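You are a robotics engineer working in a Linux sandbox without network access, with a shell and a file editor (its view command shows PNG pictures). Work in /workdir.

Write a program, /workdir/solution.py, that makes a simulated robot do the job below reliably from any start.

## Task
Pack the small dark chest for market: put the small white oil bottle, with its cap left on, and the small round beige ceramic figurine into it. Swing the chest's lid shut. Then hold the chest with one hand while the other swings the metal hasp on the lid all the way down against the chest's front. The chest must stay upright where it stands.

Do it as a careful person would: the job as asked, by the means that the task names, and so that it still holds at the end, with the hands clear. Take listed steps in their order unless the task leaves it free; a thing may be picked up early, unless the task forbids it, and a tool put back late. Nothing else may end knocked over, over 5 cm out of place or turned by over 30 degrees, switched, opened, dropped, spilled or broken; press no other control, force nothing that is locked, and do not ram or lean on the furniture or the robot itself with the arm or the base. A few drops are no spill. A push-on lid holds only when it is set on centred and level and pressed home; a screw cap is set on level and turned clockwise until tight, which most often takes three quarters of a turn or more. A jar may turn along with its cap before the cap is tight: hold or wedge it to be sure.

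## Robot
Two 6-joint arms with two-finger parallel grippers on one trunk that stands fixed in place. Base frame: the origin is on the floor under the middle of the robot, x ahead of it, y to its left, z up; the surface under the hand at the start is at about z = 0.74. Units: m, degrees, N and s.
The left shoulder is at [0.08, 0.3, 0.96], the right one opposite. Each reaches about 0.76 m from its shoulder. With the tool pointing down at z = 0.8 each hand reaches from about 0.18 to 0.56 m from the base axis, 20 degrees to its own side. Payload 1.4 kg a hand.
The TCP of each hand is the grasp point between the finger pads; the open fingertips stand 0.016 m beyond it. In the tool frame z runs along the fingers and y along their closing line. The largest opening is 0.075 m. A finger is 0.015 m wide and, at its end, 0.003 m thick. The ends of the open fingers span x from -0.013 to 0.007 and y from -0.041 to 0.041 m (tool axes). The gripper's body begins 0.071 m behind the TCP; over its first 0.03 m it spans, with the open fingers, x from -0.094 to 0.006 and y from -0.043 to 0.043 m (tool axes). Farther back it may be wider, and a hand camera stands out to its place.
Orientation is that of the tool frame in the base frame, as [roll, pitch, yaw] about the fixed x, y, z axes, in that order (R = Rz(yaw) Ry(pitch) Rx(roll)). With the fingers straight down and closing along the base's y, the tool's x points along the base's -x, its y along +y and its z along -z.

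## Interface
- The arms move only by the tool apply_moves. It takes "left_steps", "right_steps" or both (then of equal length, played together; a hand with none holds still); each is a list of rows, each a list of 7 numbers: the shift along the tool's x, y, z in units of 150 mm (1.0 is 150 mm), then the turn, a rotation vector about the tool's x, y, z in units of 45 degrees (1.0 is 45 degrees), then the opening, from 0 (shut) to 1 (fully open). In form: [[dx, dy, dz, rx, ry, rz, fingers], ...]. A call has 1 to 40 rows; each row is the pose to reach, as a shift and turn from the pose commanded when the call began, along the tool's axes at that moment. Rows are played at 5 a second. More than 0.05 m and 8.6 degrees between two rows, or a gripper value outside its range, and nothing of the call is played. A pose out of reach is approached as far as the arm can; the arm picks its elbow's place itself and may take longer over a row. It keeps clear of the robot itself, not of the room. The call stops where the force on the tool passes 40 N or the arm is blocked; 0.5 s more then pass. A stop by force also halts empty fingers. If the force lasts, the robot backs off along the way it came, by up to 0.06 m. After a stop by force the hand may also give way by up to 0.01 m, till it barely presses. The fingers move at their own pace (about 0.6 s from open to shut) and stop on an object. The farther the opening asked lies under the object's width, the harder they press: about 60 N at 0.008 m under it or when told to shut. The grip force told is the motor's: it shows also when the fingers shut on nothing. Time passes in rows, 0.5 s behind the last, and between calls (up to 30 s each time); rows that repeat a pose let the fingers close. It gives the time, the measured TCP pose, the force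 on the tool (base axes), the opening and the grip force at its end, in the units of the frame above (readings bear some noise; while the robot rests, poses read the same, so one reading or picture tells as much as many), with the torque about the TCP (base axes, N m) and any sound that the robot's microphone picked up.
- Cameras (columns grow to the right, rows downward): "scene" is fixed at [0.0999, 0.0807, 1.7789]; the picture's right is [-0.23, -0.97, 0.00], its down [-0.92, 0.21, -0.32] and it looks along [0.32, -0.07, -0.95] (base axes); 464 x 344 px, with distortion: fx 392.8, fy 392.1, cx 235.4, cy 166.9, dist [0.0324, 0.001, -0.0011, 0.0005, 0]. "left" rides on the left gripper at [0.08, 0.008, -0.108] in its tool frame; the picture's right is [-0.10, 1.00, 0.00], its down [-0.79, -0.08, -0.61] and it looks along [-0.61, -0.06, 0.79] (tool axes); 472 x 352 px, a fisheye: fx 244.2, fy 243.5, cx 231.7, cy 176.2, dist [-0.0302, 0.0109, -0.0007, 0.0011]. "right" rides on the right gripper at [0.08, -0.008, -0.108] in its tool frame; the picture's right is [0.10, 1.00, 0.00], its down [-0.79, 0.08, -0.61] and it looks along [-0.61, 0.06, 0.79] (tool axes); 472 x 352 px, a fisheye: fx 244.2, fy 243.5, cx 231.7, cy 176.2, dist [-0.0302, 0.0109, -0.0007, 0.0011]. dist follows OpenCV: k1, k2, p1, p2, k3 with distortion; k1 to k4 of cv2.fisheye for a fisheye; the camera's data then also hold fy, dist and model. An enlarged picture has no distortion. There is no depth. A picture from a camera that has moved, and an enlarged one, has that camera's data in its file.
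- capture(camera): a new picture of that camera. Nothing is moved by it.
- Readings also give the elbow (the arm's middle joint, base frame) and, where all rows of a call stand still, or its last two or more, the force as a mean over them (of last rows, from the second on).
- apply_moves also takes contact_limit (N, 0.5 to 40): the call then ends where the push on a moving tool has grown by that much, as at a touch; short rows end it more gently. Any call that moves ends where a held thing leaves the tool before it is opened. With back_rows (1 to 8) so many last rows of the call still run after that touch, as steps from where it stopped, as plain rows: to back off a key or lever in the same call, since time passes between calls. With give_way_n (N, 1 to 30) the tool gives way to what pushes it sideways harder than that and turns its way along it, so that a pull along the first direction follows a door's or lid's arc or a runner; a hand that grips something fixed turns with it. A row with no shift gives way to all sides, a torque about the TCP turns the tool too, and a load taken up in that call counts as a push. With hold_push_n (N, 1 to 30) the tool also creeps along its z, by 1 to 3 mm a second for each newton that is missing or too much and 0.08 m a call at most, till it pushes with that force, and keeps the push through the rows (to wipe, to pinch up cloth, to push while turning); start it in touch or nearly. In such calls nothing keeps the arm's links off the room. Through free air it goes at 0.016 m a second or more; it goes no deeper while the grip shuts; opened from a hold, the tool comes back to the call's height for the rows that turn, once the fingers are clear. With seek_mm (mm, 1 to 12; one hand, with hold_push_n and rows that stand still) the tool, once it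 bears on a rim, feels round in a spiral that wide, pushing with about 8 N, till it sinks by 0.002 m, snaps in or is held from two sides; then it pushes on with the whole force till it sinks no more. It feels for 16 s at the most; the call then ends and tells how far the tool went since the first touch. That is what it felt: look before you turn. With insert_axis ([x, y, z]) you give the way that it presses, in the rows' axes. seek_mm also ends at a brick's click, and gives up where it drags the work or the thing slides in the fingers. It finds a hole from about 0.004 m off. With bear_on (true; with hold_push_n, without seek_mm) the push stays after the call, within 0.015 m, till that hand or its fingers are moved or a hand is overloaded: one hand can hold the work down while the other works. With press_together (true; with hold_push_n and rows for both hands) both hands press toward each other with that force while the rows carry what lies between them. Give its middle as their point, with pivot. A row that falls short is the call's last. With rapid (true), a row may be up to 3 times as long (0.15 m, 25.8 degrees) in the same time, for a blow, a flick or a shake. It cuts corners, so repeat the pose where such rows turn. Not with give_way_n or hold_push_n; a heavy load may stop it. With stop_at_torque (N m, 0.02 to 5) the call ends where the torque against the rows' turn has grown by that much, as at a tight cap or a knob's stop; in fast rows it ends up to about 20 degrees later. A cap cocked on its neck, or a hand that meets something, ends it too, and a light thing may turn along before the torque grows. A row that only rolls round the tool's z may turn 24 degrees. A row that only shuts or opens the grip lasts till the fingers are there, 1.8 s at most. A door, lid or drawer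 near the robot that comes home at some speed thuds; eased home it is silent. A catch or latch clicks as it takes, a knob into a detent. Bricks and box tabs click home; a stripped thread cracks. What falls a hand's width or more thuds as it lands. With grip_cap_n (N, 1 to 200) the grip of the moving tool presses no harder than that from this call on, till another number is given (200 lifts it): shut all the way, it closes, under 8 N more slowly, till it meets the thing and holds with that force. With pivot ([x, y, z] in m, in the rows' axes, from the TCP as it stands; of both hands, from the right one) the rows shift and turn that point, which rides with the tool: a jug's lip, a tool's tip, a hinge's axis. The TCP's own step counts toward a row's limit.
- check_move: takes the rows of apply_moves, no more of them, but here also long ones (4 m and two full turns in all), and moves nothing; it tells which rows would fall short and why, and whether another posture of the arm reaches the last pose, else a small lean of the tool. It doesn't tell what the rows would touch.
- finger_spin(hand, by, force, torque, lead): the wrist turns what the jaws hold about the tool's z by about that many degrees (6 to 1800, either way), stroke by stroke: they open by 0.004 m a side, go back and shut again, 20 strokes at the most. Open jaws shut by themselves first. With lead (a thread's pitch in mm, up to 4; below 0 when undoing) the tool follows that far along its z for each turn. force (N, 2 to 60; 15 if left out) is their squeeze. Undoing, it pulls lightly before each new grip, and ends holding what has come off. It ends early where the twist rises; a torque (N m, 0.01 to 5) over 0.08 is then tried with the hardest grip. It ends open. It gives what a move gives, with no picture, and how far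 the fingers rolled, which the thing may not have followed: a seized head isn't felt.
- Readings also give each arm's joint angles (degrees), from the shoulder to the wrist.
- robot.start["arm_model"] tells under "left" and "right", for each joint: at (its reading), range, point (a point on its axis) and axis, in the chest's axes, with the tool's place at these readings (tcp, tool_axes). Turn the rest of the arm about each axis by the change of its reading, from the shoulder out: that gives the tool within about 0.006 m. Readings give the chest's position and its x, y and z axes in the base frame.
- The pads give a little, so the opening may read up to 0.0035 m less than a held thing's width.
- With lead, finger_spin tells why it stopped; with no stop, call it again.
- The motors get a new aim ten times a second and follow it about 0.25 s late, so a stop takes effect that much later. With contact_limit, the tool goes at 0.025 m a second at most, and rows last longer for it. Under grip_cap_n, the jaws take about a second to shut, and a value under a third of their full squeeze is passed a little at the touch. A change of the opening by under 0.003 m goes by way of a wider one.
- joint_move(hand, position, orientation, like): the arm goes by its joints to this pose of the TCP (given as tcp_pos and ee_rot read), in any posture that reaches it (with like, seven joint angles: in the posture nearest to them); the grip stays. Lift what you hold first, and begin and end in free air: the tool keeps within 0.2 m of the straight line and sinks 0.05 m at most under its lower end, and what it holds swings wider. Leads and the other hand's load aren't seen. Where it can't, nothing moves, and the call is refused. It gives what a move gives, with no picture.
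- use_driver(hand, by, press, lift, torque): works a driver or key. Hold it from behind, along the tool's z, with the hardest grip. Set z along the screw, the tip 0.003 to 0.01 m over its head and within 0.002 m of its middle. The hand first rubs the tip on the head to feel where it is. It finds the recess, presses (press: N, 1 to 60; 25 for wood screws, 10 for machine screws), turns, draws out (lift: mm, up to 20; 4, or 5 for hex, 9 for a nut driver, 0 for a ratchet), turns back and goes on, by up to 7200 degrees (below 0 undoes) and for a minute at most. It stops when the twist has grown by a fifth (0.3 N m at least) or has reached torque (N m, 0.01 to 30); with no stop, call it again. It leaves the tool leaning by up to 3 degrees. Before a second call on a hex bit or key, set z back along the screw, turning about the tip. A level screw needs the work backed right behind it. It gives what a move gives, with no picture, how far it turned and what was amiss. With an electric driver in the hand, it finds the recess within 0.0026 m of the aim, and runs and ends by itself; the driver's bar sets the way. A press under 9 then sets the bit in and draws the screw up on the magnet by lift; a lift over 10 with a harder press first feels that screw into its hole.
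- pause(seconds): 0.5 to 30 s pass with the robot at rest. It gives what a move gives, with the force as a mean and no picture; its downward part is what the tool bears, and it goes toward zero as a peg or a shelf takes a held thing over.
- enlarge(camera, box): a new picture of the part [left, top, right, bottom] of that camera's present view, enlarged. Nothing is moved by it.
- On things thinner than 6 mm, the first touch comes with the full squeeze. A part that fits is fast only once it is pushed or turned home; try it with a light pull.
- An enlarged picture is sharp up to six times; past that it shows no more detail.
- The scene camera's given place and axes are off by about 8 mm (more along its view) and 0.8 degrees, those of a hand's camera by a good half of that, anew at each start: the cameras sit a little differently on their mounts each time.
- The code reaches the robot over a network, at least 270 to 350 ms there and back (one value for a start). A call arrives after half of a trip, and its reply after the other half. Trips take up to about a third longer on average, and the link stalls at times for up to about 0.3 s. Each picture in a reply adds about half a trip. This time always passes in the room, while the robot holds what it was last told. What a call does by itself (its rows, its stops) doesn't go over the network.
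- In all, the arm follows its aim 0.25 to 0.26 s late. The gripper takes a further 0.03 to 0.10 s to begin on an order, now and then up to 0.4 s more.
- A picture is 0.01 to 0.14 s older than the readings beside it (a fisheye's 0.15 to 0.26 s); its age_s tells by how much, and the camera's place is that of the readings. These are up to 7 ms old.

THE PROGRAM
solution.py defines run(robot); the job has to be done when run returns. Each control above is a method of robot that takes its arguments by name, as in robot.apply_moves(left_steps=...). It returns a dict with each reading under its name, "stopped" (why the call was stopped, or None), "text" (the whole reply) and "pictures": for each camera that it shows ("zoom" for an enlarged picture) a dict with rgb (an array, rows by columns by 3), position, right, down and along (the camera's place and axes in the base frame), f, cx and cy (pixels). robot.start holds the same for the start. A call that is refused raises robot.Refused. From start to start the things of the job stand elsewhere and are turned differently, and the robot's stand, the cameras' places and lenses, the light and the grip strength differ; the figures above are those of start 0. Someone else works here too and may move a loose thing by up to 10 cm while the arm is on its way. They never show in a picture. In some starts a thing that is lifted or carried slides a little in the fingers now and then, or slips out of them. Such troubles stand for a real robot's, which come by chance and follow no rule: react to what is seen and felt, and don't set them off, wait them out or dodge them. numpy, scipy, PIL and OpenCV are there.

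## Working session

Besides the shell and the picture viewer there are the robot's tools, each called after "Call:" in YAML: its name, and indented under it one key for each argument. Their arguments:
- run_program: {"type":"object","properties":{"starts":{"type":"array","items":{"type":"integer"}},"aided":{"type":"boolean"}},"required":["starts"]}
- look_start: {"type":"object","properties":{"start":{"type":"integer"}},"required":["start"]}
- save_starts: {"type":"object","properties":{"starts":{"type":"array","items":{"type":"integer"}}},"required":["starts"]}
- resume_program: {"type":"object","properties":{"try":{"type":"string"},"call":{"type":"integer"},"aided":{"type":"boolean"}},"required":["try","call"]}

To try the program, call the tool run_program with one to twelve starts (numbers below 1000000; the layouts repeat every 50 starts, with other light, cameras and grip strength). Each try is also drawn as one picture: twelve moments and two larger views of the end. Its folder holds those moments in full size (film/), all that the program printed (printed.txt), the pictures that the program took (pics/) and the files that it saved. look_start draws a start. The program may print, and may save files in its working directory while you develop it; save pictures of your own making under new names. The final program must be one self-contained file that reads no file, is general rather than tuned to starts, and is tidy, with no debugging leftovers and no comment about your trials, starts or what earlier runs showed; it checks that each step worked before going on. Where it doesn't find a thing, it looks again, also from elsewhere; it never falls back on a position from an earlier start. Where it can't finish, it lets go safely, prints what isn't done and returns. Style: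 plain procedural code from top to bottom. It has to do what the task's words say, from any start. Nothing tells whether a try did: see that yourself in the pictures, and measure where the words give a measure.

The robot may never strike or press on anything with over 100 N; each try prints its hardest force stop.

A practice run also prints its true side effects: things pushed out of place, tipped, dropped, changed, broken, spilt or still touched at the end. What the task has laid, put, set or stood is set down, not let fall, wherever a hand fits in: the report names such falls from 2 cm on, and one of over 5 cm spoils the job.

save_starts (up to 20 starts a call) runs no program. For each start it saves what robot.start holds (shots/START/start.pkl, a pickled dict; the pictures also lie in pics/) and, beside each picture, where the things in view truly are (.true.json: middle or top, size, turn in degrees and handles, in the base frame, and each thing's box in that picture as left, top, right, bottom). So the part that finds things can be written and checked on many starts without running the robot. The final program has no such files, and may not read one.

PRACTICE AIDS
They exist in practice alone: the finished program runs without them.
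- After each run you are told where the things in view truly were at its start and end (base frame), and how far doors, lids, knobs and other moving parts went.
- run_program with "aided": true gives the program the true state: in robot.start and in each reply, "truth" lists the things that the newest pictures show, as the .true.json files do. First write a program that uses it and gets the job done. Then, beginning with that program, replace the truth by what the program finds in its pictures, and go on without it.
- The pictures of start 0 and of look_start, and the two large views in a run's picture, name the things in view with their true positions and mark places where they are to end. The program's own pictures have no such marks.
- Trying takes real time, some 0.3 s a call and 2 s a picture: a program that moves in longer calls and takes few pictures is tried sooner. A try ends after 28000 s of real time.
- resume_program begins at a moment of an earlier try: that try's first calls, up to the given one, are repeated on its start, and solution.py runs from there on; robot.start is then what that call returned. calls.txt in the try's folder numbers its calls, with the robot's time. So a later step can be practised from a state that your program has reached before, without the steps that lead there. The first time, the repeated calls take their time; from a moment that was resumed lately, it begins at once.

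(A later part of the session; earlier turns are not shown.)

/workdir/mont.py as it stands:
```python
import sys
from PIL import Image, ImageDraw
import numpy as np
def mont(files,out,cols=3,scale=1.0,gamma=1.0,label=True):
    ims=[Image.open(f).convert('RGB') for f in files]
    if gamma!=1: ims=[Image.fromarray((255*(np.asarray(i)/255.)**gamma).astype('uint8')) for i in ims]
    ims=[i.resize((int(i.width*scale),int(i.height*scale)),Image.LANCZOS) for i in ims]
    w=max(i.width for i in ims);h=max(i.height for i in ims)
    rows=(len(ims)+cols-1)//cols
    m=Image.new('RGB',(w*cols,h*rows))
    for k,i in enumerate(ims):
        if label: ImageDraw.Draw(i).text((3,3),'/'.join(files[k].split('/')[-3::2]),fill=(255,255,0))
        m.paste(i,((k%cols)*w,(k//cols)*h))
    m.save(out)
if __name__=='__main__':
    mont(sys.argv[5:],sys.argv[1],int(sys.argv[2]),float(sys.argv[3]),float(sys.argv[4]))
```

```bash
cd /workdir && cat dev/p5_plan.py dev/p6_job.py
```

```text
# ---------------------------------------------------------------- choosing grips and places

def overlap(rig, points, margin, apart_from, under_lid=False):
    """How far sets of points (in the chest's frame) would have to rise to clear the table, the open chest and the other thing.

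    Whatever stands there is taken as wider by the margin. The room under the lid's overhang counts as free only if asked for.
    """
    x, y, z = np.moveaxis(points, -1, 0)
    beside = abs(y) < WIDTH + margin
    hollow = (abs(x) < DEPTH - WALL - margin) & (abs(y) < WIDTH - WALL - margin)
    height = np.where(hollow, FLOOR, RIM * (beside & (abs(x) < DEPTH + margin)))
    lid = RIM + (x - DEPTH + margin) / np.tan(np.radians(LID_OPEN - 90))
    hasp = np.interp(x + margin, [0.077, 0.105], [0.249, 0.278])
    lid = np.minimum(lid, np.where(abs(y) < HASP_HALF_WIDTH + margin, hasp, 0.24))
    height = np.where(beside & (x > DEPTH - margin) & (x < 0.115 + margin) & ~(under_lid & (z < RIM - margin)), lid, height)
    for thing, pose in rig.seen.values():
        if thing is not apart_from:
            pose = seen_from(rig.chest, pose)
            radii, levels = np.vstack(thing.rings).T
            for level in np.linspace(0.015, thing.height, 6):
                centre, radius = out_of(pose, [0, 0, level]), np.interp(level - 0.007, levels, radii)
                near = np.hypot(x - centre[0], y - centre[1]) < radius + margin
                height = np.where(near, np.maximum(height, centre[2] + radius * np.hypot(*pose[1][:2, 2])), height)
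    return (height - z).max(-1)


def hand_points(opening):
    camera = [(x, y, z) for x in (0.065, 0.1) for y in (-0.025, 0.025) for z in (-0.095, -0.135)]
    return np.vstack([finger_points(opening, 1), finger_points(opening, -1), palm_points(), camera])


def plan_release(rig, hand, thing, held, opening):
    """The tool's pose in which a thing held like this comes nearest to standing on the chest's floor, with a cost.

    The thing goes to its own spot, unless something is in the way there.
    """
    body = out_of(held, np.vstack(thing_parts(thing))[::2])
    points = np.vstack([hand_points(opening + RELEASE), body])
    upright = turn(turn_between(aim(0, 30) @ held[1][:, 2], UP)) @ aim(0, 30)
    shifts = np.array([(x, y, 0) for x in np.arange(-0.016, 0.009, 0.004) for y in np.arange(-0.004, 0.009, 0.004)])
    best = np.inf, None
    for spot, extra in ((thing.spot, 0), (thing.spot * [1, -1.3], 0.04)):
        for heading, lean in product((0, -5, 5, -10, 10, *range(20, 91, 14), *range(-20, -91, -14)), (0, -4, 4, -8, 8, -12, 12)):
            axes = yaw(heading) @ turn([0, -lean, 0]) @ upright
            middle = axes @ out_of(held, [0, 0, thing.height / 2])
            position = np.array([*spot - middle[:2], FLOOR - (body @ axes.T)[:, 2].min()])
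            way_in = [chain(rig.chest, (position + height * UP, axes)) for height in (0.01, 0.08)]
            cost = extra + 0.0006 * abs(lean) + 0.02 * (lean / thing.most_lean) ** 4
            cost += strain(rig, hand, way_in[0]) + 0.3 * strain(rig, hand, way_in[1])
            if cost < best[0]:
                wrist = into(rig.chest, wrist_points(hand, chain(rig.chest, (position, axes))))
                placed = np.vstack([out_of((position, axes), points), wrist]) + shifts[:, None]
                falls = [np.maximum(overlap(rig, placed, margin, thing), 0) for margin in (0.0025, 0.006)]
                costs = cost + 0.7 * falls[0] + 0.3 * falls[1] + 0.3 * np.linalg.norm(shifts, axis=1)
                choice = costs.argmin()
                if costs[choice] < best[0]:
                    best = costs[choice], chain(rig.chest, (position + shifts[choice] + falls[0][choice] * UP, axes))
    return best


def crowding(rig, hand, pose, points, thing, under_lid=False):
    """A cost for how close the wrist and these points of the tool come to the table, the chest or the other thing."""
    placed = into(rig.chest, np.vstack([out_of(pose, points), wrist_points(hand, pose)]))
    costs = {0.004: 0.5, 0.012: 0.02, 0.025: 0.005}
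    return sum(cost * (overlap(rig, placed, margin, thing, under_lid) > 0) for margin, cost in costs.items())


def outward(hand, point):
    return heading_of(point - ARM_BASE * [1, SIDE[hand], 1])


def plan_set_down(rig, hand, thing, held, near):
    """The tool's pose in which a thing held like this stands on the table, near a point or where it first stood, with a cost.

    Where the hand cannot stand it up, it is laid crosswise to the arm: from there it can.
    """
    body = out_of(held, np.vstack(thing_parts(thing))[::2])
    points = np.vstack([hand_points(thing.grip_width + CLEARANCE), body])
    slant = np.degrees(np.arctan2(-held[1][0, 2], -held[1][2, 2]))
    spots = [near[:2] + shift for shift in ((0, 0), (0.02, 0.045), (0.02, -0.045))] + [rig.first_seen[thing.name][:2]]
    best = np.inf, None
    for lean, spot, swing in product((0, 8, thing.most_lean, thing.lying[0]), spots, range(-105, 106, 15)):
        cost = 0.001 * lean + 0.00005 * abs(swing) if lean < 45 else 0.15 + 0.001 * abs(abs(swing) - 90)
        cost += 0.1 * np.linalg.norm(spot - near[:2])
        if cost < best[0]:
            axes = aim(outward(hand, np.append(spot, 0)) + swing, slant - lean * np.sign(slant))
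            middle = axes @ out_of(held, [0, 0, thing.height / 2])
            pose = np.array([*spot - middle[:2], TABLE - (body @ axes.T)[:, 2].min()]), axes
            cost += strain(rig, hand, pose)
            if cost < best[0]:
                best = min(best, (cost + crowding(rig, hand, shifted(pose, 0.002 * UP), points, thing), pose), key=lambda option: option[0])
    return best


def grip_on(thing, place, heading, tilt):
    """The tool's pose for a grip, given in the thing's frame; on a lying thing it is raised for the fingertips to clear the table."""
    axes = place[1] @ aim(heading, tilt)
    grip = out_of(place, [0, 0, thing.grip_height]) - axes @ PADS, axes
    lowest = (out_of(grip, hand_points(thing.grip_width + CLEARANCE)) - above_table(thing, place))[:, 2].min()
    return shifted(grip, np.clip(TABLE + 0.003 - lowest, 0, 0.008) * UP)


def grips_from_above(rig, thing, place, hands):
    """Grips as (cost, hand, pose, way out): for the thing to go into the chest if it stands, else to be stood up."""
    points = hand_points(thing.grip_width + CLEARANCE)
    middle, hover = out_of(place, [0, 0, thing.height / 2]), above_table(thing, place)
    options = []
    for hand, tilt in product(hands, range(25, 56, 5) if is_upright(place) else (62, 70, 78, 86, 100, 115, 130, -50, -60, -70, -85)):
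        if is_upright(place):
            later, _ = plan_release(rig, hand, thing, seen_from(grip_on(thing, place, 0, tilt), place), thing.grip_width)
            headings = [(outward(hand, middle) + swing, 0.00005 * abs(swing)) for swing in range(-75, 76, 15)]
        else:
            later, _ = plan_set_down(rig, hand, thing, seen_from(grip_on(thing, place, 180 * (tilt < 0), tilt), place), middle)
            headings = [(180 * (tilt < 0) + lean, 0.001 * abs(lean)) for lean in range(-24, 25, 8)]
        for heading, cost in headings:
            grip = grip_on(thing, place, heading, tilt)
            cost += later + strain(rig, hand, grip) + crowding(rig, hand, shifted(grip, -hover), points, thing)
            if cost < 0.5:
                options.append((cost, hand, grip, UP))
    return options


def grips_from_side(rig, thing, place, hands):
    """Flat grips as (cost, hand, pose, way out), to draw a standing thing out from beside or under the open lid."""
    points, body = hand_points(thing.grip_width + CLEARANCE), out_of(place, np.vstack(thing_parts(thing))[::2])
    options = []
    for hand, tilt, swing in product(hands, (55, 60, 65, 70), range(-85, 86, 5)):
        grip = grip_on(thing, place, outward(hand, place[0]) + swing, tilt)
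        way_out, loaded = -grip[1][:, 2], np.vstack([points, into(grip, body)])
        cost = 0.001 * tilt + strain(rig, hand, grip) + strain(rig, hand, shifted(grip, DRAW_OUT * way_out))
        for back in (0.0, 0.015, 0.04, 0.07, DRAW_OUT):
            if cost < 0.5:
                cost += crowding(rig, hand, shifted(grip, back * way_out), loaded if back else points, thing, under_lid=back < DRAW_OUT)
        if cost < 0.5:
            options.append((cost, hand, grip, way_out))
    return options


def plan_grip(rig, thing, place, hands):
    """The hand, the pose and the way out with which the thing is best picked up. A hand that keeps missing gives way to the other."""
    options = grips_from_above(rig, thing, place, hands)
    if not options and is_upright(place):
        options = grips_from_side(rig, thing, place, hands)
    if not options:
        raise Setback(f"no hand can get at the {thing.name}")
    cost, hand, grip, _ = min(options, key=lambda option: option[0] + 0.005 * rig.misses[option[1]] ** 3)  # DEV
    note('plan grip', thing.name, hand, cost, joints_for(hand, grip), heading_of(grip[1][:, 2]), np.degrees(np.arccos(-grip[1][2, 2])))  # DEV
    return min(options, key=lambda option: option[0] + 0.005 * rig.misses[option[1]] ** 3)[1:]


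def easiest(rig, hand, path_for, headings, tilts):
    """Of the paths for these headings (towards the other arm) and tilts, the easiest for the arm; earlier ones are preferred."""
    options = []
    for rank, heading in enumerate(headings):
        for order, tilt in enumerate(tilts):
            path = [chain(rig.chest, pose) for pose in path_for(SIDE[hand], aim(-SIDE[hand] * heading, tilt))]
            options.append((max(strain(rig, hand, pose) for pose in path) + 0.004 * (rank + order), path))
    return min(options, key=lambda option: option[0])


def pushing_lid(side, axes):
    """Shut fingers reach behind the lid's side edge and push it over."""
    points = [out_of(lid_frame(angle), [-0.075, WIDTH * side, 0.036]) for angle in LID_ANGLES]
    points[0] = points[0] + [0.028, 0, 0]
    return [(point - axes @ [0, 0, -0.012], axes) for point in points]


def lowering_lid(side, axes):
    """Shut fingers, laid flat under the raised hasp, go ahead of the pushed lid, take its weight and let it down."""
    axes = axes @ yaw(-90 * side)
    angles = [*np.minimum(LID_ANGLES - 9, 70), *range(40, -11, -5)]
    points = [out_of(hasp_frame(angle, HASP_OPEN), [0.002, 0, -0.038]) for angle in angles]
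    return [(point - axes @ [-0.017, -0.005 * side, 0.004], axes) for point in points + [points[-1] + [0, 0.06 * side, 0]]]


def holding_chest(side, axes):
    """Open fingers over the chest's top back corner: one lies against the back wall, the other on the lid."""
    axes = min((axes @ yaw(roll) for roll in range(-90, 91, 2)), key=lambda rolled: abs(rolled[:, 0] @ unit(np.array([-0.038, 0, 0.065]))))
    fingers = sorted((finger_points(FULL_OPENING, finger) @ axes.T for finger in (1, -1)), key=lambda points: points[:, 2].mean())
    position = np.array([DEPTH, side * (WIDTH - 0.025), RIM]) - fingers[0][np.argmin(side * fingers[0][:, 1])]
    along, above = np.array(LID_SECTION).T
    for _ in range(2):
        lower, upper = (points[abs(points[:, 1]) < WIDTH] for points in (fingers[0] + position, fingers[1] + position))
        position[0] += DEPTH - lower[:, 0].min()
        position[2] += (RIM + 0.001 + np.interp(DEPTH - upper[:, 0], along, above) - upper[:, 2]).max()
    return [(position + shift, axes) for shift in ([0.025, 0.06 * side, 0.025], [0.02, 0, 0.02], [-0.002, 0, 0], [-0.003, 0, -0.015])]


def swinging_hasp(side, axes):
    """Shut fingers come down on the hasp's end, lead it most of the way round its pivot and draw back out of its slot."""
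    points = [out_of(hasp_frame(0, angle), [-0.003, 0, -0.038]) for angle in range(125, 34, -15)]
    points = [points[0] + 0.035 * UP, *points, points[-1] + [-0.012, 0, 0.018], points[-1] + [-0.04, 0, 0.02]]
    return [(point - axes @ TIP, axes) for point in points]


def pressing_hasp(side, axes):
    """The fingers' slanted edge takes the hasp's lip the rest of the way, against the chest's front."""
    *lips, home = (out_of(hasp_frame(0, angle), [-HASP_LIP, 0, -HASP_LENGTH]) for angle in (45, 30, 15, 0))
    return [(point - axes @ [-0.017, 0, 0.004], axes) for point in (home + [-0.047, 0, 0.006], *lips, home)]


def plan_closing(rig, front, back):
    """The cost and the paths for shutting the lid and the hasp with one hand in front of the chest and the other at its back."""
    plans = {"push": easiest(rig, back, pushing_lid, (65, 75, 55, 45), (70, 80, 60, 90, 50)),
             "hold": easiest(rig, back, holding_chest, (70, 80, 60, 50, 40), (80, 90, 70, 60)),
             "lower": easiest(rig, front, lowering_lid, (48, 56, 40, 64), (85, 77, 70)),
             "swing": easiest(rig, front, swinging_hasp, (35, 25, 45, 55, 65), (58, 50, 66, 42)),
             "press": easiest(rig, front, pressing_hasp, (35, 25, 45, 55, 65), (55, 62, 70, 50))}
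    return SimpleNamespace(cost=sum(cost for cost, _ in plans.values()), front=front, back=back,
                           costs={name: round(float(cost), 3) for name, (cost, _) in plans.items()},  # DEV
                           **{name: path for name, (_, path) in plans.items()})


# ---------------------------------------------------------------- the job

def get_ready(rig):
    """Clear the scene camera's view, find the chest, learn how the hands' cameras sit and find the two things."""
    move(rig, {hand: [shifted(true_pose(rig, hand), (TABLE + 0.2 - true_pose(rig, hand)[0][2]) * UP), rest_pose(hand)] for hand in SIDE})
    find_chest(rig)
    for hand in SIDE:
        calibrate(rig, hand)
    for thing in (BOTTLE, FIGURINE):
        find_thing(rig, thing)


def pick_up(rig, thing, place):
    """Close in on the thing in stages, sighting it anew at each, then grip it and lift it a little."""
    hand, grip, way_out = plan_grip(rig, thing, place, SIDE)
    rig.opening[hand] = thing.grip_width + CLEARANCE
    rig.misses[hand] += 1
    move(rig, {hand: route(rig, hand, within_reach(rig, hand, shifted(grip, DRAW_OUT * way_out)), 0.2)})
    sight_chest(rig, hand)
    mark = out_of(place, thing.mark[1] * UP)
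    guesses = [pose for pose in resting_poses(thing, lambda height: [*mark[:2], TABLE + height]) if apart(pose, place)[1] < 35]
    guesses = [shifted(pose, height * UP) for height in (0, -0.025, 0.025) for pose in guesses]
    place = sight_thing(rig, hand, thing, guesses, 0.045, 0.008, (2, 2, 8))
    if place is None:
        raise Setback(f"the {thing.name} is no longer where it was seen")
    hover = above_table(thing, place)
    rig.drift[hand] = shifted(rig.drift[hand], -hover)
    place = at_rest(thing, shifted(place, -hover))
    rig.seen[thing.name] = thing, place
    _, grip, way_out = plan_grip(rig, thing, place, [hand])
    from_above = way_out is UP
    for distance in (0.035, 0.0) if from_above else (0.08, 0.04, 0.0):
        go(rig, hand, [shifted(grip, distance * way_out)], CARRY)
        seen = sight_thing(rig, hand, thing, [place], 0.015, 0.006, 2)
        if seen is None:
            raise Setback(f"the {thing.name} is no longer where it was seen")
        grip, place = shifted(grip, out_of(seen, [0, 0, thing.grip_height]) - out_of(place, [0, 0, thing.grip_height])), seen
    go(rig, hand, [grip], SLOW, 0.002)
    held = seen_from(true_pose(rig, hand), place)
    width = set_fingers(rig, hand, 0.0, grip_cap_n=GRIP_FORCE)
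    note('gripped', width, held[0] * 1000, held[1][:, 2])  # DEV
    if abs(width - thing.grip_width) > 0.009:
        set_fingers(rig, hand, thing.grip_width + CLEARANCE)
        raise Setback(f"the fingers closed to {1000 * width:.0f} mm, which does not fit the {thing.name}")
    rig.load = SimpleNamespace(hand=hand, thing=thing, pose=shifted(held, [0, -out_of(held, [0, 0, thing.grip_height])[1], 0]),
                               fits_chest=from_above and is_upright(place))
    rig.lifted.add(thing.name)
    lift = (0.03 if from_above else DRAW_OUT) * way_out
    move(rig, {hand: [shifted(grip, lift)]}, SLOW)
    rig.seen[thing.name] = thing, shifted(rig.seen[thing.name][1], lift * [1, 1, 0])
    check_load(rig)
    rig.misses = dict.fromkeys(SIDE, 0)


def check_load(rig):
    """Make sure that the fingers still hold their thing, and see how it now sits in them."""
    load = rig.load
    if rig.reading[load.hand + "_opening"] < 0.004:
        rig.load = None
        raise Setback(f"the {load.thing.name} has slipped out of the fingers")
    tool = true_pose(rig, load.hand)
    seen = sight_thing(rig, load.hand, load.thing, [chain(tool, load.pose)], 0.008, 0.006, 2.5)
    if seen is not None:
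        note('held', (seen_from(tool, seen)[0] - load.pose[0]) * 1000, seen_from(tool, seen)[1][:, 2], rig.reading[load.hand + "_opening"])  # DEV
        load.pose = seen_from(tool, seen)


def let_go(rig, opening):
    """Open the fingers and take the hand straight up and away."""
    load, tool = rig.load, true_pose(rig, rig.load.hand)
    rig.seen[load.thing.name], rig.load = (load.thing, chain(tool, load.pose)), None
    note('letgo', load.thing.name)  # DEV
    set_fingers(rig, load.hand, opening)
    move(rig, {load.hand: [shifted(tool, 0.1 * UP)]}, 0.01)
    sight_chest(rig, load.hand)  # DEV
    rest(rig, load.hand)


def set_down(rig):
    """Put the held thing back on the table, upright if the hand can."""
    hand, thing = rig.load.hand, rig.load.thing
    near = out_of(rig.seen[thing.name][1], thing.height / 2 * UP)
    _, release = plan_set_down(rig, hand, thing, rig.load.pose, near)
    height = 0.11 if apart(true_pose(rig, hand), release)[0] < 0.11 else 0.24
    move(rig, {hand: route(rig, hand, shifted(release, 0.03 * UP), height)}, CARRY)
    sight_chest(rig, hand)
    check_load(rig)
    cost, release = plan_set_down(rig, hand, thing, rig.load.pose, near)  # DEV
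    note('set down', cost, chain(release, rig.load.pose)[0] * 1000, chain(release, rig.load.pose)[1][:, 2], joints_for(hand, release))  # DEV
    _, release = plan_set_down(rig, hand, thing, rig.load.pose, near)
    go(rig, hand, route(rig, hand, shifted(release, 0.02 * UP), true_pose(rig, hand)[0][2] - TABLE), 0.01)
    go(rig, hand, [shifted(release, -0.003 * UP)], 0.003)
    let_go(rig, thing.grip_width + CLEARANCE)


def put_in(rig):
    """Carry the held thing over the opening, lower it to the chest's floor and let go."""
    hand, thing = rig.load.hand, rig.load.thing
    width = rig.reading[hand + "_opening"]
    _, release = plan_release(rig, hand, thing, rig.load.pose, width)
    base = chain(release, rig.load.pose)[0][2] - TABLE
    above = within_reach(rig, hand, shifted(release, (RIM + 0.045 - base) * UP), rig.load.pose[0])
    move(rig, {hand: route(rig, hand, above, above[0][2] - TABLE)}, CARRY)
    must_sight_chest(rig, hand)
    settle(rig, hand, within_reach(rig, hand, shifted(release, (RIM + 0.03 - base) * UP), rig.load.pose[0]), 0.01)
    check_load(rig)
    _, release = plan_release(rig, hand, thing, rig.load.pose, width)
    note('release', into(rig.chest, chain(release, rig.load.pose)[0]) * 1000, heading_of(release[1][:, 2]), np.degrees(np.arccos(-release[1][2, 2])))  # DEV
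    for height in (RIM + 0.012 - base, 0.08):
        settle(rig, hand, within_reach(rig, hand, shifted(release, height * UP), rig.load.pose[0]), 0.01, 0.003)
    for height in (0.04, 0.012):
        go(rig, hand, [shifted(release, height * UP)], 0.01, 0.003)
        sight_chest(rig, hand)
    go(rig, hand, [release], SLOW, 0.003)
    sight_chest(rig, hand)  # DEV
    let_go(rig, rig.reading[hand + "_opening"] + RELEASE)


def pack(rig, thing):
    """Go on until the thing is seen in the chest; one that has fallen over or stands by the lid is first stood on free table."""
    for _ in range(5):
        if rig.load is None:
            find_chest(rig)
            place = find_thing(rig, thing)
            if is_inside(rig, thing, place):
                return
            pick_up(rig, thing, place)
        if rig.load.fits_chest:
            put_in(rig)
        else:
            set_down(rig)
    raise Setback(f"the {thing.name} is not in the chest")


def choose_roles(rig):
    """The easier of the two ways to share the closing of the chest between the hands."""
    plan = min((plan_closing(rig, *hands) for hands in (("right", "left"), ("left", "right"))), key=lambda plan: plan.cost)  # DEV
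    note('roles', plan.front, plan.costs)  # DEV
    return plan  # DEV
    return min((plan_closing(rig, *hands) for hands in (("right", "left"), ("left", "right"))), key=lambda plan: plan.cost)


def along_chest(rig, pose, shift):
    return shifted(pose, rig.chest[1] @ shift)


def shut_lid(rig):
    """If the lid is open, one hand pushes it over and the other takes its weight and lets it down."""
    find_chest(rig)
    if rig.lid == 0:
        return
    plan = choose_roles(rig)
    front, back = plan.front, plan.back
    for hand, first, shifts in ((back, plan.push[0], ([0.01, 0.1 * SIDE[back], 0.02], [0.01, 0.04 * SIDE[back], 0.0])),
                                (front, plan.lower[0], ([-0.06, 0.03 * SIDE[front], 0.0],))):
        rig.opening[hand] = 0.0
        for shift in shifts:
            staging = within_reach(rig, hand, along_chest(rig, first, shift))
            move(rig, {hand: route(rig, hand, staging, 0.2) if shift is shifts[0] else [staging]})
            must_sight_chest(rig, hand)
        go(rig, hand, [first], CARRY)
    move(rig, {back: plan.push[1:], front: plan.lower[1:len(plan.push)]}, SLOW)
    move(rig, {back: [along_chest(rig, plan.push[-1], [0.02, 0.1 * SIDE[back], 0.02])]})
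    move(rig, {front: plan.lower[len(plan.push):-5]}, SLOW)
    move(rig, {front: plan.lower[-5:-2]}, CREEP)
    move(rig, {front: plan.lower[-2:]}, CARRY)
    for hand in SIDE:
        rest(rig, hand)
    find_chest(rig)
    if rig.lid:
        raise Setback("the lid is still open")


def bear_on(rig, hand, pose, direction, depths, give):
    """Move on from a pose step by step, until the chest is felt to hold the hand back by give."""
    for depth in depths:
        move(rig, {hand: [shifted(pose, depth * direction)]}, SLOW)
        note('bear', hand, depth * 1000, (true_pose(rig, hand)[0] - pose[0] - depth * direction) * 1000, np.array(rig.reading[hand + "_wrist_force"]))  # DEV
        if depth - (true_pose(rig, hand)[0] - pose[0]) @ direction > give:
            return True
    return False


def take_hold(rig, hand, path):
    """Lay the open fingers over the chest's corner, bear down on it and close them lightly."""
    go(rig, hand, path[2:3], SLOW)
    if not bear_on(rig, hand, path[3], -UP, (0.0, 0.008, 0.016, 0.024), 0.01):
        raise Setback(f"the {hand} hand does not come to bear on the chest")
    set_fingers(rig, hand, HOLD_OPENING, grip_cap_n=HOLD_FORCE)
    note('squeeze', rig.reading[hand + "_opening"], rig.reading[hand + "_finger_force"], (true_pose(rig, hand)[0] - path[3][0]) * 1000, np.array(rig.reading[hand + "_wrist_force"]))  # DEV


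def leave_hold(rig, hand, path):
    """Open the fingers and go back the way they came."""
    set_fingers(rig, hand, FULL_OPENING)
    move(rig, {hand: path[1::-1]}, CARRY)


def lead_hasp(rig, hand, swing, press):
    """Swing the hasp down and press it against the front, a little more firmly at each new try."""
    move(rig, {hand: swing[1:-2]}, SLOW)
    halt('swung')  # DEV
    move(rig, {hand: swing[-2:]}, SLOW)
    go(rig, hand, press[:1], CARRY)
    sight_chest(rig, hand)
    move(rig, {hand: press[:-1]}, 0.004)
    bear_on(rig, hand, press[-1], rig.chest[1][:, 0], np.arange(-0.003, 0.01, 0.002), 0.003 + 0.001 * rig.misses[hand])
    rig.misses[hand] += 1
    move(rig, {hand: press[:1]}, CARRY)


def swing_hasp(rig):
    """Once the lid is seen shut, hold the chest with one hand while the other swings the hasp down."""
    shut_lid(rig)
    plan = choose_roles(rig)
    front, back = plan.front, plan.back
    rig.opening = {front: 0.0, back: FULL_OPENING}
    move(rig, {back: route(rig, back, plan.hold[0], 0.22)})
    must_sight_chest(rig, back)
    try:
        settle(rig, back, plan.hold[1])
        move(rig, {front: route(rig, front, within_reach(rig, front, along_chest(rig, plan.swing[0], [-0.03, 0, 0])), 0.22)})
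        must_sight_chest(rig, front)
        settle(rig, front, plan.swing[0])
        take_hold(rig, back, plan.hold)
        lead_hasp(rig, front, plan.swing, plan.press)
    finally:
        leave_hold(rig, back, plan.hold)
    for hand in SIDE:
        rest(rig, hand)
    if not look_around(rig, partial(hasp_looks_down, rig), overlooks()):
        raise Setback("the hasp is not seen to lie against the chest's front")


def back_off(rig):
    """After a setback, take the hands up and out of the way; one that carries something stays high near the chest."""
    for hand in SIDE:
        tool = true_pose(rig, hand)
        if rig.load and rig.load.hand == hand:
            move(rig, {hand: [within_reach(rig, hand, shifted(tool, (TABLE + 0.25 - tool[0][2]) * UP))]}, CARRY)
        else:
            if tool[1][2, 2] > -0.6 and strain(rig, hand, chain(tool, (-0.04 * UP, np.eye(3)))) < 0.5:
                move(rig, {hand: [chain(tool, (-0.04 * UP, np.eye(3)))]}, CARRY)
            rest(rig, hand)
        start_afresh(rig, hand)


def give_up(rig):
    """Set down whatever is held and take the hands away."""
    for step in (back_off, set_down, back_off):
        try:
            if rig.load or step is back_off:
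                step(rig)
        except (Setback, rig.robot.Refused) as setback:
            print(f"letting go: {setback}")


def run(robot):
    robot = watched(robot)  # DEV
    rig = SimpleNamespace(robot=robot, reading=robot.start, chest=None, lid=LID_OPEN, seen={}, first_seen={}, lifted=set(), load=None,
                          command={hand: read_pose(robot.start, hand) for hand in SIDE},
                          opening=dict.fromkeys(SIDE, FULL_OPENING), misses=dict.fromkeys(SIDE, 0),
                          drift={hand: (np.zeros(3), np.eye(3)) for hand in SIDE},
                          mount={camera: (np.zeros(3), np.eye(3)) for camera in (*SIDE, "scene")})
    robot.rig = rig  # DEV
    steps = [("finding the things", get_ready, ()), ("packing the bottle", pack, (BOTTLE,)), ("packing the figurine", pack, (FIGURINE,)),
             ("shutting the lid", shut_lid, ()), ("swinging the hasp down", swing_hasp, ())]
    for number, (name, step, arguments) in enumerate(steps):
        note('=====', name)  # DEV
        for attempt in range(ATTEMPTS):
            try:
                if attempt:
                    back_off(rig)
                step(rig, *arguments)
                break
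            except (Setback, robot.Refused) as setback:
                print(f"{name}: {setback}")
                note('!!!!!', name, str(setback))  # DEV
        else:
            give_up(rig)
            print("Not done:", ", ".join(name for name, _, _ in steps[number:]))
            return
    print("Done.")
```

```bash
cd /workdir && P=runs/058_start45/pics; python3 mont.py /tmp/a.png 4 0.7 0.7 $P/057_scene.png $P/061_left.png $P/067_zoom.png $P/074_zoom.png $P/082_scene.png $P/083_zoom.png $P/086_left.png $P/093_zoom.png $P/097_zoom.png $P/101_left.png $P/102_zoom.png $P/116_left.png $P/130_left.png $P/144_left.png $P/157_left.png $P/170_scene.png; cat dev/p3_arms.py
```

```text
# ---------------------------------------------------------------- the arms

class Setback(Exception):
    """A step did not work out; the text says what was seen or felt."""


def joints_for(hand, pose):
    """Swing, shoulder, elbow bend, wrist pitch, wrist yaw and roll for a pose; out of reach, the elbow is straight."""
    wrist = out_of(pose, WRIST_IN_TOOL) - ARM_BASE * [1, SIDE[hand], 1]
    axes = yaw(-heading_of(wrist)) @ pose[1]
    pitch, sideways = np.degrees([np.arctan2(axes[0, 2], axes[2, 2]) % (2 * np.pi), np.arcsin(np.clip(axes[1, 2], -1, 1))])
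    out = np.hypot(*wrist[:2]) - SHOULDER - LINKS[2] * np.sin(np.radians(pitch))
    up = wrist[2] - LINKS[2] * np.cos(np.radians(pitch))
    bend = np.arccos(np.clip((out ** 2 + up ** 2 - LINKS[0] ** 2 - LINKS[1] ** 2) / (2 * LINKS[0] * LINKS[1]), -1, 1))
    shoulder, bend = np.degrees([np.arctan2(out, up) - np.arctan2(LINKS[1] * np.sin(bend), LINKS[0] + LINKS[1] * np.cos(bend)), bend])
    roll = heading_of(turn([sideways, 0, 0]) @ turn([0, -pitch, 0]) @ axes[:, 0])
    return np.array([heading_of(wrist), shoulder, bend, pitch - shoulder - bend, sideways, roll])


def pose_for(hand, joints):
    pitches = np.cumsum(joints[1:4])
    reach = [SHOULDER + np.sin(np.radians(pitches)) @ LINKS, 0, np.cos(np.radians(pitches)) @ LINKS]
    axes = yaw(joints[0]) @ turn([0, pitches[2], 0]) @ turn([-joints[4], 0, 0]) @ yaw(joints[5])
    return ARM_BASE * [1, SIDE[hand], 1] + yaw(joints[0]) @ reach - axes @ WRIST_IN_TOOL, axes


def wrist_points(hand, pose):
    """Points on the motor that stands out from the wrist when the tool is at this pose."""
    motor = [(-out, 0.032 * np.cos(a), 0.032 * np.sin(a)) for out in np.linspace(0.035, 0.095, 5) for a in np.radians(range(0, 360, 20))]
    return out_of(pose, WRIST_IN_TOOL + motor @ yaw(joints_for(hand, pose)[5]))


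def read_pose(reading, hand):
    return np.array(reading[hand + "_tcp_pos"], float), Rotation.from_euler("xyz", reading[hand + "_ee_rot"], degrees=True).as_matrix()


def true_pose(rig, hand):
    """The hand's reading, corrected by how far off its camera last found it."""
    (position, axes), (shift, swing) = read_pose(rig.reading, hand), rig.drift[hand]
    return position + shift, axes @ swing


def as_read(rig, hand, pose):
    """What the hand will read when it truly is at this pose."""
    shift, swing = rig.drift[hand]
    return pose[0] - shift, pose[1] @ swing.T


def strain(rig, hand, pose):
    """A cost that grows as a pose stretches the arm or brings a joint near its limit or the hand's camera near the robot's body."""
    pose = as_read(rig, hand, pose)
    joints, camera = joints_for(hand, pose), out_of(pose, CAMERA_IN_TOOL)
    body = 500 * max(camera[0] - BODY_FRONT, camera[2] - BODY_TOP)
    room = np.array([*np.minimum(joints - LOWEST, HIGHEST - joints), joints[2] - LEAST_BEND, body])
    return 0.08 * np.exp(-room / 6).sum() + (room.min() < 0)


def shortfall(rig, hand, pose):
    """How far from a pose the limits of the joints leave the hand."""
    pose = as_read(rig, hand, pose)
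    return apart(pose, pose_for(hand, np.clip(joints_for(hand, pose), LOWEST, HIGHEST)))[0]


def within_reach(rig, hand, pose, pivot=(0, 0, 0)):
    """The pose, with the fingers raised or lowered about a point of the tool as far as the arm needs to reach it."""
    leans, axis = range(-60, 51, 3), unit(np.cross(pose[0] - ARM_BASE * [1, SIDE[hand], 1], UP))
    poses = [turned(pose, lean * axis, out_of(pose, pivot)) for lean in leans]
    return poses[np.argmin([strain(rig, hand, leaning) + 0.002 * abs(lean) for lean, leaning in zip(leans, poses)])]


def in_steps(paths, step, angle):
    """Paths of equal length, cut alike into steps no longer than given, without their first poses."""
    steps = {hand: [] for hand in paths}
    for legs in zip(*(zip(path, path[1:]) for path in paths.values())):
        count = max(1, int(np.ceil(max(max(np.divide(apart(*leg), (step, angle))) for leg in legs))))
        for hand, (start, end) in zip(paths, legs):
            swing = turn_of(start[1].T @ end[1])
            steps[hand] += [(start[0] + part * (end[0] - start[0]), start[1] @ turn(part * swing))
                            for part in np.arange(1, count + 1) / count]
    return steps


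def against_friction(rig, hand, poses):
    """Commands for these poses, with each joint led ahead by what it trails in the direction in which it turns."""
    joints = joints_for(hand, read_pose(rig.reading, hand))
    lead = np.clip(joints_for(hand, rig.command[hand]) - joints, -TRAIL - 1, TRAIL + 1)
    commands = [rig.command[hand]]
    for pose in poses:
        before, joints = joints, np.clip(joints_for(hand, as_read(rig, hand, pose)), LOWEST, HIGHEST)
        lead = np.clip(lead + 3 * (joints - before), np.minimum(lead, -TRAIL), np.maximum(lead, TRAIL))
        commands.append(pose_for(hand, joints + lead))
    return commands


def play(rig, commands, **options):
    """Send commands, one per row; a move that is stopped or falls short is a setback."""
    for hand, poses in commands.items():
        steps = [seen_from(rig.command[hand], pose) for pose in poses]
        rows = [[*shift / 0.15, *turn_of(axes) / 45, rig.opening[hand] / FULL_OPENING] for shift, axes in steps]
        options[hand + "_steps"] = np.array(rows).tolist()
    rig.reading = rig.robot.apply_moves(**options)
    trouble = rig.reading["stopped"]
    for hand, poses in commands.items():
        rig.command[hand], reached = poses[-1], read_pose(rig.reading, hand)
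        short = re.search(hand + r" hand out of reach.*\(row (\d+):.*short by ([\d.]+) m", rig.reading["text"])
        if short and float(short[2]) < 0.002 and apart(poses[int(short[1]) - 1], poses[-1])[0] < 0.002:
            rig.command[hand] = poses[-1][0], reached[1]  # The arm has given up only the turn, and still aims at the place.
        elif f"{hand} hand out of reach" in rig.reading["text"] and apart(reached, poses[-1])[0] > 0.012:
            trouble = trouble or f"the {hand} hand does not reach that far"
    if trouble:
        rig.command.update({hand: read_pose(rig.reading, hand) for hand in commands})
        if "left the tool" in trouble:
            rig.load = None
        raise Setback(f"a move ended early: {trouble}")


def move(rig, paths, step=FAST):
    """Move one hand or both along straight legs, by about step in each row; where the arm needs it, the fingers lean."""
    poses = in_steps({hand: [true_pose(rig, hand)] + path for hand, path in paths.items()}, step, 220 * step)
    for hand in paths:
        poses[hand] = [pose if shortfall(rig, hand, pose) < 0.006 else within_reach(rig, hand, pose) for pose in poses[hand]]
    commands = in_steps({hand: against_friction(rig, hand, poses[hand]) for hand in paths}, 0.048, 8.4)
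    for first in range(0, len(next(iter(commands.values()))), 38):
        play(rig, {hand: part + part[-1:] for hand in paths for part in [commands[hand][first:first + 38]]})


def go(rig, hand, path, step=FAST, tolerance=0.004):
    """Move one hand, then make up for what it is still short of the last pose."""
    move(rig, {hand: path}, step)
    for _ in range(3):
        distance, angle = apart(true_pose(rig, hand), path[-1])
        if distance < tolerance and angle < 600 * tolerance:
            break
        move(rig, {hand: path[-1:]}, SLOW)
    note('go', hand, (true_pose(rig, hand)[0] - path[-1][0]) * 1000, apart(true_pose(rig, hand), path[-1])[1], _)  # DEV
    if apart(true_pose(rig, hand), path[-1])[0] > 0.012:
        raise Setback(f"the {hand} hand does not get to where it is sent")


def set_fingers(rig, hand, opening, **options):
    rig.opening[hand] = min(opening, FULL_OPENING)
    play(rig, {hand: [rig.command[hand]] * 6}, **options)
    return rig.reading[hand + "_opening"]


def off_shoulder(hand, pose):
    """The pose, moved outwards where it comes too near the arm's own shoulder."""
    away = (pose[0] - ARM_BASE * [1, SIDE[hand], 1]) * [1, 1, 0]
    return shifted(pose, unit(away) * max(SHOULDER_ROOM - np.linalg.norm(away), 0))


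def route(rig, hand, goal, height):
    """A way to the goal that rises to this height and, where it comes near the chest, keeps in front of the open lid."""
    start, chest = true_pose(rig, hand), rig.chest or AHEAD
    ends = np.maximum(into(chest, [start[0], goal[0]]), [-9, -9, height])
    in_front = np.clip(ends, [-9, -0.17, 0], [-0.03, 0.17, 9])
    needed = (ends[:, 0] > -0.03) & (np.ptp(in_front[:, 1]) > 0.03)
    points = out_of(chest, [ends[0], *in_front[needed], ends[1]])
    parts = np.append(0, np.cumsum(np.linalg.norm(np.diff(points, axis=0), axis=1) + 1e-6))
    way = [(point, start[1] @ turn(part / parts[-1] * turn_of(start[1].T @ goal[1]))) for point, part in zip(points, parts)]
    way = way[:1] + in_steps({hand: way}, 0.06, 20)[hand]
    if max(abs(joints_for(hand, pose)[5]) for pose in way) > HIGHEST[5] + 20:  # The shortest turn would wind the wrist past its stop.
        joints = np.linspace(joints_for(hand, start), joints_for(hand, goal), len(way))
        way = [(pose[0], pose_for(hand, row)[1]) for pose, row in zip(way, joints)]
    return [within_reach(rig, hand, off_shoulder(hand, pose)) for pose in way] + [goal]


def rest_pose(hand):
    """Out of the scene camera's view, high over the table."""
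    return np.array([0.22, 0.52 * SIDE[hand], TABLE + 0.22]), aim(45 * SIDE[hand], 20)


def rest(rig, hand):
    if apart(true_pose(rig, hand), rest_pose(hand))[0] > 0.05:
        move(rig, {hand: route(rig, hand, rest_pose(hand), 0.22)})


def start_afresh(rig, hand):
    """Command the hand, in free air, to where it is, so that later rows count from a known pose."""
    here = rig.reading
    with suppress(rig.robot.Refused):
        rig.reading = rig.robot.joint_move(hand=hand, position=list(here[hand + "_tcp_pos"]), orientation=list(here[hand + "_ee_rot"]),
                                           like=list(here[hand + "_joint angles"]))
        rig.command[hand] = read_pose(here, hand)
```

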